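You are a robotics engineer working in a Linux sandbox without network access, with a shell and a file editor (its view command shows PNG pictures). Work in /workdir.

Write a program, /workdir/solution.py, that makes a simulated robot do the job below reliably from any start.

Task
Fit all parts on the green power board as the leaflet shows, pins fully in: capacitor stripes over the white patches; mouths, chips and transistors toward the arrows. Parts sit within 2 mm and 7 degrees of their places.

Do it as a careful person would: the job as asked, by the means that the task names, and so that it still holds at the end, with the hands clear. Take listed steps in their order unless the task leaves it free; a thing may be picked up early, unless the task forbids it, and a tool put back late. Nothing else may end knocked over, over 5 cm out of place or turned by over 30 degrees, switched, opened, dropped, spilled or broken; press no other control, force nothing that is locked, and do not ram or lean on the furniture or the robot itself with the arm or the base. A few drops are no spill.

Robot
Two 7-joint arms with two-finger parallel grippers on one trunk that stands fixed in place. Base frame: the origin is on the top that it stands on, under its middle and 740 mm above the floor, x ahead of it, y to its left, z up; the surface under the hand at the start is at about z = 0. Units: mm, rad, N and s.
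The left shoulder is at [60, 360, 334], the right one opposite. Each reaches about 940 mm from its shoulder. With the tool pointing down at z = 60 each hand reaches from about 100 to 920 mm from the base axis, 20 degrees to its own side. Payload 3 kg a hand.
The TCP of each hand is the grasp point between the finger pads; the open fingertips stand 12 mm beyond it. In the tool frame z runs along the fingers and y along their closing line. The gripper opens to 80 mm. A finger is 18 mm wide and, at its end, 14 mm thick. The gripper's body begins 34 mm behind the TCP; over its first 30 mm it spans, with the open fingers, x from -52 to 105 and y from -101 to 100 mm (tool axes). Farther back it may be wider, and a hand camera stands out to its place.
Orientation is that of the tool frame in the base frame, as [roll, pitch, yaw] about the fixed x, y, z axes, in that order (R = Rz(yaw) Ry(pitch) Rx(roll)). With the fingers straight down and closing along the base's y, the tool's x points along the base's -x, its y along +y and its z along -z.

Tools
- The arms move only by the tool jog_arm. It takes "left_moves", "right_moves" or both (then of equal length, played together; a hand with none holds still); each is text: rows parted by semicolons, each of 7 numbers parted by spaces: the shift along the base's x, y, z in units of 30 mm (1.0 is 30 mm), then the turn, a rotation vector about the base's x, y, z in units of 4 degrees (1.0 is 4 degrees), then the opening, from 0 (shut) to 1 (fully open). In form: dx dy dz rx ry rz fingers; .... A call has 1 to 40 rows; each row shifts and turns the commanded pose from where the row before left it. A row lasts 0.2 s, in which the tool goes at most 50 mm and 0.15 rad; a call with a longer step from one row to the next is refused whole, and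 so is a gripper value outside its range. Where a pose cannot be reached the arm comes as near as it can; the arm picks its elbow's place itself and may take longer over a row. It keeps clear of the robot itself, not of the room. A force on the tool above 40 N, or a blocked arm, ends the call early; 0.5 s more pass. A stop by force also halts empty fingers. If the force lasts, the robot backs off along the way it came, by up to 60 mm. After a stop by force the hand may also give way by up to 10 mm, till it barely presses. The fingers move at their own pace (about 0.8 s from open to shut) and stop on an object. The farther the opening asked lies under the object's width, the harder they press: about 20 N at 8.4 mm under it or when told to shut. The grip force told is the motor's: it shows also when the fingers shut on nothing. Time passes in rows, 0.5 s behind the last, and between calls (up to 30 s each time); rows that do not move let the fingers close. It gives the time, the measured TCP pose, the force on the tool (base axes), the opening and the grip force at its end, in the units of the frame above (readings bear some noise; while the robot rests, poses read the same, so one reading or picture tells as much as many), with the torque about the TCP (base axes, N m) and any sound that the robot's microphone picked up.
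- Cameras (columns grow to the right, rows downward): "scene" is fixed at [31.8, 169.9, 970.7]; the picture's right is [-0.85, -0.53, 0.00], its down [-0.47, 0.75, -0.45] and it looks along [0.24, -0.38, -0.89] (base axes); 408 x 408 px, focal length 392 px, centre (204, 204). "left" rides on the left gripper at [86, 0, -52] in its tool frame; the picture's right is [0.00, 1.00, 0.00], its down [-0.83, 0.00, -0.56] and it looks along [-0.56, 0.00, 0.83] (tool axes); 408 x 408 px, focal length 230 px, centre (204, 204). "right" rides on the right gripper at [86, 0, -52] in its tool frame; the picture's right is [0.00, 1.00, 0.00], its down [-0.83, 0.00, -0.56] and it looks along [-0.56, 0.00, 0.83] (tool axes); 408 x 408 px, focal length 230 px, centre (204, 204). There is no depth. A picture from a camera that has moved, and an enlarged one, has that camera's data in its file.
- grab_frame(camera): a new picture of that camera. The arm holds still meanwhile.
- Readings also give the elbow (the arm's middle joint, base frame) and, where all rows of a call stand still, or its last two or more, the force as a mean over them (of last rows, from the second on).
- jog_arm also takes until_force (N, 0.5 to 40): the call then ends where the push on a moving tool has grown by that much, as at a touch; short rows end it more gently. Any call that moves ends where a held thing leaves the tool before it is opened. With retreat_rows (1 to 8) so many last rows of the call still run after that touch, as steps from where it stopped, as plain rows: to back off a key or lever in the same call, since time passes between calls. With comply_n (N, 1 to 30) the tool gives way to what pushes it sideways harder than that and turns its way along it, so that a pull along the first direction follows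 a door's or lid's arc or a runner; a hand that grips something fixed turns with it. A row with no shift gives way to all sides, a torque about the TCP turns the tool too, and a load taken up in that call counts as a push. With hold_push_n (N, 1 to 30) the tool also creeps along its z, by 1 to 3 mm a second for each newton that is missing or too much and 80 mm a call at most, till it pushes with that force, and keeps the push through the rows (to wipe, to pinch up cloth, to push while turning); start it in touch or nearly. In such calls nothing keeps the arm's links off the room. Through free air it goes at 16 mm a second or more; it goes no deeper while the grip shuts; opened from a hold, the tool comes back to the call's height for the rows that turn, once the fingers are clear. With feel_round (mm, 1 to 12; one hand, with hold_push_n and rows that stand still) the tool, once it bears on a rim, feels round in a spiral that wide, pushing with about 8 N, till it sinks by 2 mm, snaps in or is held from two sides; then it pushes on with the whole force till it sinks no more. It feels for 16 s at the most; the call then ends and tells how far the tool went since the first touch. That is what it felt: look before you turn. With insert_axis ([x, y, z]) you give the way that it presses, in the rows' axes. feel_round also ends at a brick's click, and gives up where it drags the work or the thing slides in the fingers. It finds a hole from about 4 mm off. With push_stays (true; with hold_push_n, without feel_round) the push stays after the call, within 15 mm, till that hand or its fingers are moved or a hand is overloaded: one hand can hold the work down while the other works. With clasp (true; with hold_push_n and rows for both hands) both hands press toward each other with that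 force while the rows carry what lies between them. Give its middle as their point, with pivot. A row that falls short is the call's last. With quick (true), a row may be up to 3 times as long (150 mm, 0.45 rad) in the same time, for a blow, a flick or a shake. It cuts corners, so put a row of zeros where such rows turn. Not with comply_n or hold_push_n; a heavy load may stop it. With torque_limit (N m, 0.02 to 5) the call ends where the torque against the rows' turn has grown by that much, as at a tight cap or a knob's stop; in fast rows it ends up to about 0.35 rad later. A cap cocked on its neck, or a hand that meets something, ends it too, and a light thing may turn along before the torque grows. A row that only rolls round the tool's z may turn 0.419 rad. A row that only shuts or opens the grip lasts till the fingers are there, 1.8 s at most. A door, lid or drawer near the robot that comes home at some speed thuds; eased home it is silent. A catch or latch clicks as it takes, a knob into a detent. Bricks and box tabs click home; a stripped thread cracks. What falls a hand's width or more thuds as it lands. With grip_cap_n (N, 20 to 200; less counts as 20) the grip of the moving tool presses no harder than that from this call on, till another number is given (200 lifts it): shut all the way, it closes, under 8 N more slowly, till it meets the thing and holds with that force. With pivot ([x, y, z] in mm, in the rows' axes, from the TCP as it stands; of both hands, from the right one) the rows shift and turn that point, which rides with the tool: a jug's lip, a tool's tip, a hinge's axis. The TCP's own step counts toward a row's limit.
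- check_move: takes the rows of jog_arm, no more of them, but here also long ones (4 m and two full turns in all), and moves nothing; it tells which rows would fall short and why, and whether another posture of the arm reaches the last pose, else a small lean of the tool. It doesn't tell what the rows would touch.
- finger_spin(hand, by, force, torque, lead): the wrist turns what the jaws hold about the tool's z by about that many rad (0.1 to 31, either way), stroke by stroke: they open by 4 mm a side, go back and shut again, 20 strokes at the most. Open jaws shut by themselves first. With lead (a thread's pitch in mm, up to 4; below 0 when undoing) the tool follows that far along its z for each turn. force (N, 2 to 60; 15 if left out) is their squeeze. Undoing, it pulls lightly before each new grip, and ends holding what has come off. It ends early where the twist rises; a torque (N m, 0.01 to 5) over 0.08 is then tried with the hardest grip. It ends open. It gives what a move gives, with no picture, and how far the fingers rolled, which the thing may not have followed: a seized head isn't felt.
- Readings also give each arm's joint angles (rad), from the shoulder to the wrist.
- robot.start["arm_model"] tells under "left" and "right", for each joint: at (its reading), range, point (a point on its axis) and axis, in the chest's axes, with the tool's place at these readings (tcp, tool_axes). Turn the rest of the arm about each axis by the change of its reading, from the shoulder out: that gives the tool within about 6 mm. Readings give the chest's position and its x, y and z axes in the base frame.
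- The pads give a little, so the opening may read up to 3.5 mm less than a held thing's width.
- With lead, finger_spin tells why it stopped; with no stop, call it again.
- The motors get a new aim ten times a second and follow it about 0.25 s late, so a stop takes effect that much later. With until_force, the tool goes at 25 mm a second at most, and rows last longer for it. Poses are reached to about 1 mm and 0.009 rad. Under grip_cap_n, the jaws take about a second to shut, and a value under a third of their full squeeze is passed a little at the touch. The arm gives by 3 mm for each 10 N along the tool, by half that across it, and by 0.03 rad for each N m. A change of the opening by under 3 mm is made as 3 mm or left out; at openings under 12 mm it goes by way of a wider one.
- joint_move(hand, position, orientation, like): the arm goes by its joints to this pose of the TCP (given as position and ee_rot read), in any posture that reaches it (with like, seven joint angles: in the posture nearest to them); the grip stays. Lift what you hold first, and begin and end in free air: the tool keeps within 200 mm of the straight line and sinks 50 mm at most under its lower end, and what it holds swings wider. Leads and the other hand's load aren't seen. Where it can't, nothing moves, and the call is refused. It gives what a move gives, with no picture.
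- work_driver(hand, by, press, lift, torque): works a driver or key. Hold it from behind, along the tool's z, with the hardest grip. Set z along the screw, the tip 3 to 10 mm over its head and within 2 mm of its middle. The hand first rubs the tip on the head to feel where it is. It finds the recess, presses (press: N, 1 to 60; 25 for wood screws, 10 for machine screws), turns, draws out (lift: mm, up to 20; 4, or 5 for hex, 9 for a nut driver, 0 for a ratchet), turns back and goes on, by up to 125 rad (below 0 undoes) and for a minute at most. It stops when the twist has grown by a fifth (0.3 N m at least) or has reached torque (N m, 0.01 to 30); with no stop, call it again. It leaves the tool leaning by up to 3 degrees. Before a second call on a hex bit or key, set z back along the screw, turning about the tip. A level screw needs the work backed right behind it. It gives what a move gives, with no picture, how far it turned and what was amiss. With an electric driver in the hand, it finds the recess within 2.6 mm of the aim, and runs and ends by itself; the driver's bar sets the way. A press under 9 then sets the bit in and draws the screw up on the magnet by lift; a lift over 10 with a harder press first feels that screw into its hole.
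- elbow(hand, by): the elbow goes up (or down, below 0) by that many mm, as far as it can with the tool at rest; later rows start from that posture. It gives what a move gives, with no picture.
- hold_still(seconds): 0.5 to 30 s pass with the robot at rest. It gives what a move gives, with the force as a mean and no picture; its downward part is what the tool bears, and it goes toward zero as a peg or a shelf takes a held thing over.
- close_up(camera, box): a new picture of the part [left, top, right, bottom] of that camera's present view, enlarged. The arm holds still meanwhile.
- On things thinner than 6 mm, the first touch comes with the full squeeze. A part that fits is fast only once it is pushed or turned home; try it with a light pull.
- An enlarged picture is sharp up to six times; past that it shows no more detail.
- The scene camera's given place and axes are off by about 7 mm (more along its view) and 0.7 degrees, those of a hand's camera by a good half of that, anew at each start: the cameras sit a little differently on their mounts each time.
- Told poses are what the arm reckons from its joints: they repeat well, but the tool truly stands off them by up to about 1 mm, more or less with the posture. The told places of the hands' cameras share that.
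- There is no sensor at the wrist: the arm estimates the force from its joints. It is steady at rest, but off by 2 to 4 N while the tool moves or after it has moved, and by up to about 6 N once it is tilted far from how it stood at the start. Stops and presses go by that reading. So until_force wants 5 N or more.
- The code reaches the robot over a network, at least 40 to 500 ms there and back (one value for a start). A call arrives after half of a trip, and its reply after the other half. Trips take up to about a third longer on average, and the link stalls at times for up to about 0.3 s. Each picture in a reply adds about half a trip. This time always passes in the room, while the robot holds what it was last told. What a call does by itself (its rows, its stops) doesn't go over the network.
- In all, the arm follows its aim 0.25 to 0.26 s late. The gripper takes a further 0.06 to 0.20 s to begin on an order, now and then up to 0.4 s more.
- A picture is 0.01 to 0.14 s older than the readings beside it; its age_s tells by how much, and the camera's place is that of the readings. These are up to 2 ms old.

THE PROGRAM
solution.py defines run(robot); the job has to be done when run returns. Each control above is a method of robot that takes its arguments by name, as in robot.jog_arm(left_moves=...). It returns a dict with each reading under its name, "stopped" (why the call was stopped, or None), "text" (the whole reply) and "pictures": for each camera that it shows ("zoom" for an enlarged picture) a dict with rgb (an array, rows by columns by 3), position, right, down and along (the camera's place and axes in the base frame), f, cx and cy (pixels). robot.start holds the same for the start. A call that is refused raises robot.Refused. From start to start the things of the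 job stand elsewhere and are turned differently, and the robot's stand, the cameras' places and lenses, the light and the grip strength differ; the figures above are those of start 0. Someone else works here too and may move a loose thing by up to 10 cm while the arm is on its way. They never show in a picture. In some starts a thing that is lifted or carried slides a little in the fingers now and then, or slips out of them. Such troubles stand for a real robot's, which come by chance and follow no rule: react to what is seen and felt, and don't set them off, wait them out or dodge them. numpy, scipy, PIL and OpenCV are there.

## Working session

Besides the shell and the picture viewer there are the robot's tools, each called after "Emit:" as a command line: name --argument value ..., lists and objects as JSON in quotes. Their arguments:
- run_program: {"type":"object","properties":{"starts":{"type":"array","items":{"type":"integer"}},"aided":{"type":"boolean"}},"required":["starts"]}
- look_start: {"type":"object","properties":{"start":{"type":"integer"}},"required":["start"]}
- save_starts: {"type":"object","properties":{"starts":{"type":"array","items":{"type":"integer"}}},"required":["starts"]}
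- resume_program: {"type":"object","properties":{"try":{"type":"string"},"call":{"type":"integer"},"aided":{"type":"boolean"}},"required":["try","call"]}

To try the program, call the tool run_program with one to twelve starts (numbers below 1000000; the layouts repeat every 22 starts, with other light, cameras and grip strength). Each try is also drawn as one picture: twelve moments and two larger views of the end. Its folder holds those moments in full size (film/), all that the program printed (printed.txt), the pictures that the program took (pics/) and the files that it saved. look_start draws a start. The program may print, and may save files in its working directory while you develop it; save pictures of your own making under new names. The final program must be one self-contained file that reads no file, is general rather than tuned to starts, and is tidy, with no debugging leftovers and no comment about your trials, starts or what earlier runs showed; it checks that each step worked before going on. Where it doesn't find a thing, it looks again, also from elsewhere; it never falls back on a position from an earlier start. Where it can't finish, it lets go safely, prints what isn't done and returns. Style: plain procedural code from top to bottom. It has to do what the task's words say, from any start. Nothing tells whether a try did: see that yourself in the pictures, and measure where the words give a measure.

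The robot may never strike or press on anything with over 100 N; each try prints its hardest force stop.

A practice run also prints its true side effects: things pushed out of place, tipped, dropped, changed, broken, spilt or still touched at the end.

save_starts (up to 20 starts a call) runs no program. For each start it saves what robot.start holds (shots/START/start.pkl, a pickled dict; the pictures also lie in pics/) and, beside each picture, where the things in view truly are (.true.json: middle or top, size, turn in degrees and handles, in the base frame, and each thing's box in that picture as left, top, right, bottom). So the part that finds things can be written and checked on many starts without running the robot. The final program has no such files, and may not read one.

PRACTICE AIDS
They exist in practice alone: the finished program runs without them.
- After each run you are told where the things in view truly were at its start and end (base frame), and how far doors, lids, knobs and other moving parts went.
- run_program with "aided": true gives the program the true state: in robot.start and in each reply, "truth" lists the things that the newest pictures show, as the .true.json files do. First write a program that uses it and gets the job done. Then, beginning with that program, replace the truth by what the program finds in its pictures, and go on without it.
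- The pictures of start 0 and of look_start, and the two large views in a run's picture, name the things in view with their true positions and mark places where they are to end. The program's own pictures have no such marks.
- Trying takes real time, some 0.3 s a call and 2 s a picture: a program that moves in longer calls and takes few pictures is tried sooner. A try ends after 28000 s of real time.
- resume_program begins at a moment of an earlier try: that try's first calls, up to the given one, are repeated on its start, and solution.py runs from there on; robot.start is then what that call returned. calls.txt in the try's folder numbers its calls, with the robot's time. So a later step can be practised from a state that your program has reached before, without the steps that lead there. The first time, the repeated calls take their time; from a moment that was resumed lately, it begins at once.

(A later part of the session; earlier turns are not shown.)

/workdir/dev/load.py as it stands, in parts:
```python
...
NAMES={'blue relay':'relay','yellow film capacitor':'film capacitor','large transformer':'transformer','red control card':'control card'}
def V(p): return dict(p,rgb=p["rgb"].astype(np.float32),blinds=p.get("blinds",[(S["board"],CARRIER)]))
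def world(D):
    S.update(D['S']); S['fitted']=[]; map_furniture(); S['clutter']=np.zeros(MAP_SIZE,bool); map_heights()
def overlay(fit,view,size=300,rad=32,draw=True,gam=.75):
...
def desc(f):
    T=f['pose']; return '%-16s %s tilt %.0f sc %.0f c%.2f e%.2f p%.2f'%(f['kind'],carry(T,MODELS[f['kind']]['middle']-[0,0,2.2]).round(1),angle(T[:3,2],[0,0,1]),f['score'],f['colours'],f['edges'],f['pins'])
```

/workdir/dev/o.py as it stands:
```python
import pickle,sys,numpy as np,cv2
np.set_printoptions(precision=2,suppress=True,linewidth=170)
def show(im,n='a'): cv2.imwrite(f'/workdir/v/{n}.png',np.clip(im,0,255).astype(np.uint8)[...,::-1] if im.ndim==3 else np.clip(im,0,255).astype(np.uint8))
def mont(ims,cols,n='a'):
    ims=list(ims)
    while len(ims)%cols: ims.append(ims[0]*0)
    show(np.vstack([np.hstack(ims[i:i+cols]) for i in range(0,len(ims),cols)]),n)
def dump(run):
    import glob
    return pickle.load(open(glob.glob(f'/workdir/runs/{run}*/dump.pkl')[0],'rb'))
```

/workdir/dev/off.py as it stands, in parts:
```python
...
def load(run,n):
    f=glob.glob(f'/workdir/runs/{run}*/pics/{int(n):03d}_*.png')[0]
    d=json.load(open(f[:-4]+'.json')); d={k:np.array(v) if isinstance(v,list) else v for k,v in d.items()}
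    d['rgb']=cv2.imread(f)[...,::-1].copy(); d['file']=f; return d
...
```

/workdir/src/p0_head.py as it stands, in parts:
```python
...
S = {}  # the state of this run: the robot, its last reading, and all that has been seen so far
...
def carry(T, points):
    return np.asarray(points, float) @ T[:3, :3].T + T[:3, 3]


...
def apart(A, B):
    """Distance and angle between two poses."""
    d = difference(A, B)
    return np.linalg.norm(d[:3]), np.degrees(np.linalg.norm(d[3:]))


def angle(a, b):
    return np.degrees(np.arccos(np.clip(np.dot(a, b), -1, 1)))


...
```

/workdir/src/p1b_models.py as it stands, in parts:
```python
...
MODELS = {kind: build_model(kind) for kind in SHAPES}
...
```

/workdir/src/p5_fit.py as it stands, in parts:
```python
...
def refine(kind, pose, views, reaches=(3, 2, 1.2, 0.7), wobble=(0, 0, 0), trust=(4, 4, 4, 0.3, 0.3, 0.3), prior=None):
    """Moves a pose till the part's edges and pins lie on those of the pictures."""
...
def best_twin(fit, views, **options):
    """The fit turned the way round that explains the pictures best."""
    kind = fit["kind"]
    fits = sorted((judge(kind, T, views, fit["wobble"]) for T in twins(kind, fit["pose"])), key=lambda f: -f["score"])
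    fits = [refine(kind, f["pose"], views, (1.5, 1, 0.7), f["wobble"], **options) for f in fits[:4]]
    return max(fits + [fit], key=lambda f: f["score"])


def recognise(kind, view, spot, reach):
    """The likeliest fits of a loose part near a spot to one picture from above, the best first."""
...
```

Emit:
run_program --starts '[0,7,12,15]' --aided true

```text
start 0: the program crashed; ended at 25 s after 14 calls; force stops 0; side effects: none; picture: runs/012_start0/film.png
truly, at the start (base frame, mm): fuse holder middle [494.0, -488.0, 6.0], turned 4.0 degrees; yellow film capacitor middle [496.0, -360.0, 6.0], turned 97.0 degrees; yellow film capacitor middle [88.0, -196.0, 6.0], turned 30.0 degrees; blue relay middle [503.0, 39.0, 7.0], turned -52.0 degrees; green terminal middle [164.0, 80.0, 7.0], turned 70.0 degrees; orange terminal middle [222.0, -332.0, 7.0], turned 40.0 degrees; drum inductor middle [540.0, -577.0, 9.0], turned 44.0 degrees; drum inductor middle [184.0, -426.0, 9.0], turned -37.0 degrees; small capacitor middle [214.0, -791.0, 8.0], turned -111.0 degrees; small capacitor middle [183.0, -217.0, 8.0], turned 68.0 degrees; small capacitor middle [417.0, -277.0, 8.0], turned -106.0 degrees; small capacitor middle [414.0, 62.0, 8.0], turned -179.0 degrees; ring choke middle [222.0, -182.0, 17.0], turned -169.0 degrees; large transformer middle [189.0, -752.0, 18.0], turned -99.0 degrees; large capacitor middle [520.0, -97.0, 12.0], turned 110.0 degrees; large capacitor middle [188.0, -670.0, 13.0], turned 22.0 degrees
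truly, at the end (base frame, mm): fuse holder middle [494.0, -488.0, 6.0], turned 4.0 degrees; yellow film capacitor middle [496.0, -360.0, 6.0], turned 97.0 degrees; yellow film capacitor middle [88.0, -196.0, 6.0], turned 30.0 degrees; blue relay middle [503.0, 39.0, 7.0], turned -52.0 degrees; green terminal middle [164.0, 80.0, 7.0], turned 70.0 degrees; orange terminal middle [222.0, -332.0, 7.0], turned 40.0 degrees; drum inductor middle [540.0, -577.0, 9.0], turned 44.0 degrees; drum inductor middle [184.0, -426.0, 9.0], turned -37.0 degrees; small capacitor middle [214.0, -791.0, 8.0], turned -111.0 degrees; small capacitor middle [183.0, -217.0, 8.0], turned 68.0 degrees; small capacitor middle [417.0, -277.0, 8.0], turned -106.0 degrees; small capacitor middle [414.0, 62.0, 8.0], turned -179.0 degrees; ring choke middle [222.0, -182.0, 17.0], turned -169.0 degrees; large transformer middle [189.0, -752.0, 18.0], turned -99.0 degrees; large capacitor middle [520.0, -97.0, 12.0], turned 110.0 degrees; large capacitor middle [188.0, -670.0, 13.0], turned 22.0 degrees
right True [ 319.77 -336.62] -90.02 [0.99 1.   1.02]
times {'joint_move': (7, 19), 'close_up': (6, 6), 'jog_arm': (1, 2)} sim 24.8
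wall 28.195021629333496
Traceback (most recent call last):
  File "solution.py", line 1135, in run
    m=S['mount'][h]; print(h,calibrate(h),S['board of'][h][:2,3],np.degrees(np.arctan2(*S['board of'][h][1::-1,0])).round(2),S['balance'][h])
                                          ~~~~~~~~~~~~~^^^
KeyError: 'left'

start 7: the program ran to its end; ended at 294 s after 221 calls; force stops 0; side effects: none; picture: runs/012_start7/film.png
truly, at the start (base frame, mm): fuse holder middle [484.0, -349.0, 6.0], turned 14.0 degrees; yellow film capacitor middle [437.0, -15.0, 6.0], turned 165.0 degrees; yellow film capacitor middle [488.0, -131.0, 6.0], turned 158.0 degrees; green terminal middle [91.0, 99.0, 7.0], turned -170.0 degrees; orange terminal middle [516.0, -458.0, 7.0], turned -133.0 degrees; drum inductor middle [171.0, -80.0, 9.0], turned 100.0 degrees; drum inductor middle [445.0, -530.0, 9.0], turned 114.0 degrees; small capacitor middle [238.0, -554.0, 8.0], turned -178.0 degrees; small capacitor middle [471.0, 7.0, 8.0], turned -65.0 degrees; small capacitor middle [285.0, 27.0, 8.0], turned 2.0 degrees; small capacitor middle [498.0, -47.0, 8.0], turned 134.0 degrees; ring choke middle [177.0, 86.0, 17.0], turned 83.0 degrees; red control card middle [184.0, -592.0, 4.0], turned 106.0 degrees; large capacitor middle [146.0, 228.0, 13.0], turned 88.0 degrees; large capacitor middle [444.0, -341.0, 13.0], turned -15.0 degrees; heat sink middle [232.0, 34.0, 12.0], turned 76.0 degrees
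truly, at the end (base frame, mm): fuse holder middle [484.0, -349.0, 6.0], turned 14.0 degrees; yellow film capacitor middle [437.0, -15.0, 6.0], turned 165.0 degrees; yellow film capacitor middle [488.0, -131.0, 6.0], turned 158.0 degrees; blue relay middle [97.0, 163.0, 13.0], turned 68.0 degrees; green terminal middle [91.0, 99.0, 7.0], turned -170.0 degrees; orange terminal middle [516.0, -458.0, 7.0], turned -133.0 degrees; drum inductor middle [171.0, -80.0, 9.0], turned 100.0 degrees; drum inductor middle [445.0, -530.0, 9.0], turned 114.0 degrees; small capacitor middle [238.0, -554.0, 8.0], turned -178.0 degrees; small capacitor middle [471.0, 7.0, 8.0], turned -65.0 degrees; small capacitor middle [285.0, 27.0, 8.0], turned 2.0 degrees; small capacitor middle [498.0, -47.0, 8.0], turned 134.0 degrees; ring choke middle [177.0, 86.0, 17.0], turned 83.0 degrees; large transformer middle [142.0, -479.0, 19.0], turned 147.0 degrees; red control card middle [184.0, -592.0, 4.0], turned 106.0 degrees; large capacitor middle [146.0, 228.0, 13.0], turned 88.0 degrees
right True [ 319.93 -137.17] -90.11 [1.03 0.98 0.99]
left True [ 319.31 -136.89] -90.18 [1.05 0.97 0.98]
no side red control card
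no side small capacitor
no side large transformer
no side orange terminal
   REFUSED joint_move right it found no way there; nothing moved
   REFUSED joint_move right it found no way there; nothing moved
   REFUSED joint_move right it found no way there; nothing moved
   REFUSED joint_move right it found no way there; nothing moved
   REFUSED joint_move right it found no way there; nothing moved
   REFUSED joint_move right it found no way there; nothing moved
   REFUSED joint_move right it found no way there; nothing moved
   REFUSED joint_move right it found no way there; nothing moved
   REFUSED joint_move right it found no way there; nothing moved
   REFUSED joint_move right it found no way there; nothing moved
   REFUSED joint_move right it found no way there; nothing moved
   REFUSED joint_move right it found no way there; nothing moved
   REFUSED joint_move right it found no way there; nothing moved
   REFUSED joint_move right it found no way there; nothing moved
   REFUSED joint_move right it found no way there; nothing moved
   REFUSED joint_move right it found no way there; nothing moved
   REFUSED joint_move right it found no way there; nothing moved
   REFUSED joint_move right it found no way there; nothing moved
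   REFUSED joint_move right it found no way there; nothing moved
   REFUSED joint_move right it found no way there; nothing moved
   REFUSED joint_move right it found no way there; nothing moved
   REFUSED joint_move right it found no way there; nothing moved
   REFUSED joint_move right it found no way there; nothing moved
   REFUSED joint_move left it found no way there; nothing moved
   REFUSED joint_move left it found no way there; nothing moved
   REFUSED joint_move left it found no way there; nothing moved
   REFUSED joint_move left it found no way there; nothing moved
no side large capacitor
no side heat sink
times {'joint_move': (113, 174), 'jog_arm': (46, 48), 'close_up': (62, 52)} sim 294.0
wall 284.614440202713

start 12: the program ran to its end; ended at 294 s after 175 calls; force stops 0; side effects: none; picture: runs/012_start12/film.png
truly, at the start (base frame, mm): fuse holder middle [399.0, -208.0, 6.0], turned -172.0 degrees; yellow film capacitor middle [398.0, 128.0, 6.0], turned 3.0 degrees; yellow film capacitor middle [450.0, 17.0, 6.0], turned 100.0 degrees; blue relay middle [189.0, 125.0, 13.0], turned 30.0 degrees; green terminal middle [203.0, 265.0, 7.0], turned -149.0 degrees; orange terminal middle [223.0, -87.0, 7.0], turned -114.0 degrees; drum inductor middle [513.0, -292.0, 9.0], turned -164.0 degrees; drum inductor middle [79.0, -232.0, 9.0], turned 53.0 degrees; small capacitor middle [457.0, -131.0, 8.0], turned -14.0 degrees; small capacitor middle [314.0, 122.0, 8.0], turned -177.0 degrees; small capacitor middle [498.0, 332.0, 8.0], turned -154.0 degrees; small capacitor middle [426.0, 91.0, 8.0], turned 27.0 degrees; ring choke middle [504.0, 52.0, 17.0], turned 34.0 degrees; large transformer middle [187.0, -205.0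, 18.0], turned -96.0 degrees; red control card middle [215.0, 31.0, 4.0], turned -157.0 degrees; large capacitor middle [570.0, 262.0, 13.0], turned 55.0 degrees
truly, at the end (base frame, mm): blue relay middle [189.0, 125.0, 13.0], turned 30.0 degrees; green terminal middle [203.0, 265.0, 7.0], turned -149.0 degrees; drum inductor middle [79.0, -232.0, 9.0], turned 53.0 degrees; small capacitor middle [314.0, 122.0, 8.0], turned -177.0 degrees; small capacitor middle [498.0, 332.0, 8.0], turned -154.0 degrees; small capacitor middle [426.0, 91.0, 8.0], turned 27.0 degrees; large transformer middle [187.0, -205.0, 18.0], turned -96.0 degrees; red control card middle [215.0, 31.0, 4.0], turned -157.0 degrees; large capacitor middle [570.0, 262.0, 13.0], turned 55.0 degrees; pink parts carrier middle [355.0, 243.0, 4.0], turned -90.0 degrees; charger board middle [419.0, 412.0, 9.0], turned -89.0 degrees; black cover middle [423.0, 489.0, 7.0], turned -90.0 degrees; charger board middle [281.0, 415.0, 9.0], turned -89.0 degrees; parts bin middle [650.0, 370.0, 63.0], turned -88.0 degrees; white cover middle [279.0, 486.0, 7.0], turned -92.0 degrees; black cover middle [420.0, 565.0, 7.0], turned -91.0 degrees
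right True [319.21 -37.53] -90.14 [1.01 0.97 1.03]
left True [320.95 -37.5 ] -90.19 [1.   0.97 1.03]
   REFUSED joint_move left it found no way there; nothing moved
   REFUSED joint_move left it found no way there; nothing moved
   REFUSED joint_move left it found no way there; nothing moved
   REFUSED joint_move left it found no way there; nothing moved
   REFUSED joint_move left it found no way there; nothing moved
   REFUSED joint_move left it found no way there; nothing moved
   REFUSED joint_move left it found no way there; nothing moved
   REFUSED joint_move left it found no way there; nothing moved
   REFUSED joint_move left it found no way there; nothing moved
   REFUSED joint_move left it found no way there; nothing moved
no side drum inductor
   REFUSED joint_move left it found no way there; nothing moved
no side large capacitor
   REFUSED joint_move right it found no way there; nothing moved
   REFUSED joint_move right it found no way there; nothing moved
   REFUSED joint_move right it found no way there; nothing moved
   REFUSED joint_move right it found no way there; nothing moved
   REFUSED joint_move right it found no way there; nothing moved
   REFUSED joint_move right it found no way there; nothing moved
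   REFUSED joint_move right it found no way there; nothing moved
   REFUSED joint_move right it found no way there; nothing moved
   REFUSED joint_move right it found no way there; nothing moved
   REFUSED joint_move right it found no way there; nothing moved
   REFUSED joint_move right it found no way there; nothing moved
no side green terminal
no side small capacitor
times {'joint_move': (97, 191), 'close_up': (64, 61), 'jog_arm': (14, 15)} sim 293.8
wall 277.8083481788635

start 15: the program ran to its end; ended at 204 s after 148 calls; force stops 0; side effects: none; picture: runs/012_start15/film.png
truly, at the start (base frame, mm): fuse holder middle [450.0, -87.0, 6.0], turned 164.0 degrees; yellow film capacitor middle [529.0, 186.0, 6.0], turned -120.0 degrees; yellow film capacitor middle [513.0, -123.0, 6.0], turned -115.0 degrees; blue relay middle [307.0, 364.0, 13.0], turned -148.0 degrees; green terminal middle [511.0, 128.0, 7.0], turned -33.0 degrees; orange terminal middle [387.0, -472.0, 7.0], turned 143.0 degrees; drum inductor middle [409.0, -491.0, 9.0], turned 61.0 degrees; drum inductor middle [423.0, -46.0, 9.0], turned -148.0 degrees; small capacitor middle [140.0, -135.0, 8.0], turned -133.0 degrees; small capacitor middle [132.0, 31.0, 8.0], turned 144.0 degrees; small capacitor middle [522.0, 47.0, 8.0], turned 55.0 degrees; small capacitor middle [340.0, 415.0, 8.0], turned -104.0 degrees; ring choke middle [503.0, -8.0, 17.0], turned 175.0 degrees; large transformer middle [526.0, -283.0, 18.0], turned 43.0 degrees; red control card middle [193.0, -379.0, 4.0], turned 93.0 degrees; large capacitor middle [201.0, 302.0, 12.0], turned -85.0 degrees
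truly, at the end (base frame, mm): fuse holder middle [450.0, -87.0, 6.0], turned 164.0 degrees; yellow film capacitor middle [529.0, 186.0, 6.0], turned -120.0 degrees; yellow film capacitor middle [513.0, -123.0, 6.0], turned -115.0 degrees; blue relay middle [307.0, 364.0, 13.0], turned -148.0 degrees; green terminal middle [511.0, 128.0, 7.0], turned -33.0 degrees; orange terminal middle [387.0, -472.0, 7.0], turned 143.0 degrees; drum inductor middle [409.0, -491.0, 9.0], turned 61.0 degrees; drum inductor middle [423.0, -46.0, 9.0], turned -148.0 degrees; small capacitor middle [140.0, -135.0, 8.0], turned -133.0 degrees; small capacitor middle [132.0, 31.0, 8.0], turned 144.0 degrees; small capacitor middle [522.0, 47.0, 8.0], turned 55.0 degrees; small capacitor middle [340.0, 415.0, 8.0], turned -104.0 degrees; ring choke middle [503.0, -8.0, 17.0], turned 175.0 degrees; large transformer middle [526.0, -283.0, 18.0], turned 43.0 degrees; red control card middle [193.0, -379.0, 4.0], turned 93.0 degrees; large capacitor middle [201.0, 302.0, 12.0], turned -85.0 degrees
right True [319.89 -36.9 ] -90.03 [1.03 0.97 1.  ]
left True [319.86 -36.77] -89.75 [1.1  0.97 0.95]
   REFUSED joint_move left it found no way there; nothing moved
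   REFUSED joint_move left it found no way there; nothing moved
   REFUSED joint_move left it found no way there; nothing moved
   REFUSED joint_move left it found no way there; nothing moved
   REFUSED joint_move left it found no way there; nothing moved
   REFUSED joint_move left it found no way there; nothing moved
   REFUSED joint_move left it found no way there; nothing moved
   REFUSED joint_move left it found no way there; nothing moved
   REFUSED joint_move left it found no way there; nothing moved
   REFUSED joint_move left it found no way there; nothing moved
no top {'name': 'red control card', 'centre': [193.0, -379.0, 4.0], 'size': [38.0, 10.0, 38.0], 'yaw': 93.0, 'tilt': 97, 'foot_top_z': [-3.0, 11.0]}
   REFUSED joint_move left it found no way there; nothing moved
   REFUSED joint_move left it found no way there; nothing moved
no side large capacitor
no side blue relay
no side small capacitor
no top {'name': 'heat sink', 'centre': [672.0, 574.0, 25.0], 'tilt': -1}
times {'joint_move': (80, 147), 'close_up': (56, 46), 'jog_arm': (12, 11)} sim 203.9
wall 213.38960003852844
```

```bash
cd /workdir; sed -n 1,16p runs/012_start0/calls.txt | cut -c1-220; echo; grep -n -i "refus" runs/012_start15/calls.txt | head -3; sed -n 40,62p runs/012_start15/calls.txt | cut -c1-260
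```

```text
1 2.8 s joint_move
2 6.0 s joint_move
3 8.3 s joint_move
4 8.3 s close_up
5 8.4 s close_up
6 10.6 s jog_arm
7 10.7 s close_up
8 14.1 s joint_move
9 14.2 s close_up
10 17.7 s joint_move
11 17.7 s close_up
12 21.2 s joint_move
13 21.3 s close_up
14 24.8 s joint_move

40 73.5 s joint_move
41 73.5 s close_up
42 76.2 s joint_move
43 77.8 s joint_move
44 77.9 s close_up
45 79.8 s joint_move
46 82.2 s joint_move
47 82.3 s close_up
48 83.8 s joint_move
49 84.8 s jog_arm
50 84.9 s close_up
51 87.2 s joint_move
52 91.5 s joint_move
53 92.5 s jog_arm
54 92.6 s close_up
55 93.7 s jog_arm
56 98.0 s joint_move
57 100.2 s joint_move
58 100.3 s close_up
59 102.1 s joint_move
60 102.2 s close_up
61 105.1 s joint_move
62 105.2 s close_up
```

```bash
cd /workdir && cat > dev/t1.py <<'E'
exec(open('dev/load.py').read())
out=[]
for run in sys.argv[1:]:
  D=dump(run); world(D)
  P=[p for p in D['pics'] if isinstance(p['tag'],dict)]
  for tag,g in itertools.groupby(P,key=lambda p:p['tag']):
    g=[V(p) for p in g]; k=NAMES.get(tag['name'],tag['name']); t=time.time()
    for v in g[:-1]: v['slack']=np.eye(3)*.3
    fs=recognise(k,g[0],np.array(tag['centre'])+[3,-4,0],14); t=time.time()-t; f0=f=fs[0]
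    if len(g)>1: f=best_twin(max((refine(k,f['pose'],g) for f in fs),key=merit),g)
    c=carry(f['pose'],MODELS[k]['middle']-[0,0,2.2]); e=c-tag['centre']; tl=angle(f['pose'][:3,2],[0,0,1])
    bad=np.abs(e).max()>1.3 or abs(tl-tag['tilt'])>4 or apart(f0['pose'],f['pose'])[1]>15
    if bad: print(run[-2:],len(out),len(g),desc(f),e.round(1),tag['tilt'],'first %.0f mm %.0f deg'%apart(f0['pose'],f['pose']))
    out.append((run,f,[dict(v,rgb=v['rgb'].astype(np.uint8)) for v in g],bad))
pickle.dump(out,open('dev/fits_%s.pkl'%sys.argv[1],'wb'))
E
export OMP_NUM_THREADS=1 OPENBLAS_NUM_THREADS=1; (python dev/t1.py 011_start4 012_start7 > /tmp/a.txt &  python dev/t1.py 012_start12 012_start15 > /tmp/b.txt; wait); cat /tmp/a.txt /tmp/b.txt
cat > dev/sh.py <<'E'
exec(open('dev/load.py').read())
F=[x for f in sorted(_g.glob('dev/fits_*.pkl')) for x in pickle.load(open(f,'rb'))]
S['board']=np.eye(4)
def kinds(ks,draw=True,size=300,rad=30,cols=6,n=24):
    mont([overlay(f,V(v),size,rad,draw) for r,f,g,b in F if f['kind'] in ks for v in g][:n],cols)
E
python -c "
exec(open('dev/sh.py').read()); kinds(['heat sink','control card'],False)"
```

```text
t4 1 2 control card     [ 320.1 -531.     9.5] tilt 97 sc 870 c0.96 e0.66 p0.90 [ 0.1  0.  -0.5] 96 first 1 mm 24 deg
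t4 4 1 orange terminal  [ 311.9 -306.7   12.3] tilt 90 sc 181 c0.85 e0.73 p0.94 [-0.1 -0.7  5.3] 90 first 0 mm 0 deg
t4 6 2 large capacitor  [ 503.  -220.1   11.7] tilt 92 sc 186 c0.14 e0.41 p0.90 [-0.  -0.1 -1.3] 90 first 0 mm 3 deg
t4 10 2 large capacitor  [266.5   9.4  19. ] tilt 3 sc 249 c0.45 e0.52 p0.00 [-0.5 -1.6 -1. ] 8 first 16 mm 56 deg
t4 13 2 relay            [446.1 173.7  15.5] tilt 3 sc 274 c0.77 e0.62 p0.00 [ 0.1 -0.3 -1.5] 0 first 1 mm 3 deg
t7 19 2 drum inductor    [ 444.8 -530.2    9.1] tilt 91 sc 322 c0.80 e0.55 p0.93 [-0.2 -0.2  0.1] 90 first 6 mm 178 deg
t7 22 3 fuse holder      [ 483.9 -348.5    7.7] tilt 92 sc 320 c0.58 e0.28 p0.59 [-0.1  0.5  1.7] 90 first 6 mm 3 deg
t7 25 3 drum inductor    [170.9 -80.6   8.8] tilt 90 sc 427 c0.79 e0.50 p0.87 [-0.1 -0.6 -0.2] 90 first 0 mm 174 deg
t7 30 3 heat sink        [231.7  33.1  13.6] tilt 91 sc 893 c0.77 e0.29 p0.43 [-0.3  2.1 -0.4] -1 first 1 mm 177 deg
t7 31 3 ring choke       [176.9  84.9  16.3] tilt 4 sc 218 c0.36 e0.27 p0.00 [-0.1 -1.1 -0.7] 0 first 1 mm 180 deg
t7 35 1 heat sink        [309.1 387.5   6.5] tilt 90 sc 342 c0.99 e0.05 p0.11 [ -8.9   7.5 -10.5] -1 first 0 mm 0 deg
12 2 3 fuse holder      [ 400.7 -207.4    5.1] tilt 91 sc 498 c0.66 e0.51 p0.79 [ 1.7  0.6 -0.9] 90 first 6 mm 180 deg
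12 5 3 heat sink        [ 505.  -103.4    6.8] tilt 91 sc 832 c0.61 e0.42 p0.87 [-1.   2.6  0.8] -1 first 1 mm 1 deg
12 7 3 heat sink        [457.1 -41.    6.2] tilt 90 sc 989 c0.73 e0.54 p0.90 [-0.9 -1.   0.2] -1 first 0 mm 1 deg
12 8 3 film capacitor   [450.6  16.5   5.7] tilt 91 sc 596 c0.90 e0.52 p0.56 [ 0.6 -0.5 -0.3] 90 first 1 mm 178 deg
12 10 3 ring choke       [505.3  52.8  16.1] tilt 3 sc 285 c0.38 e0.33 p0.00 [ 1.3  0.8 -0.9] 0 first 0 mm 0 deg
12 15 1 large capacitor  [571.  263.4  12.2] tilt 90 sc 99 c0.16 e0.56 p0.96 [ 1.   1.4 -0.8] 90 first 0 mm 0 deg
15 21 2 heat sink        [ 518.2 -191.8    6.3] tilt 90 sc 682 c0.74 e0.56 p0.91 [-0.8  2.2  0.3] -1 first 0 mm 1 deg
15 23 3 film capacitor   [ 513.2 -122.5    4.6] tilt 91 sc 643 c0.94 e0.62 p0.79 [ 0.2  0.5 -1.4] 90 first 1 mm 1 deg
15 26 3 ring choke       [503.2  -8.2  15.7] tilt 2 sc 233 c0.34 e0.27 p0.00 [ 0.2 -0.2 -1.3] 0 first 1 mm 179 deg
15 30 2 film capacitor   [528.8 186.1   5.2] tilt 91 sc 457 c0.96 e0.73 p0.91 [-0.2  0.1 -0.8] 90 first 0 mm 180 deg
```

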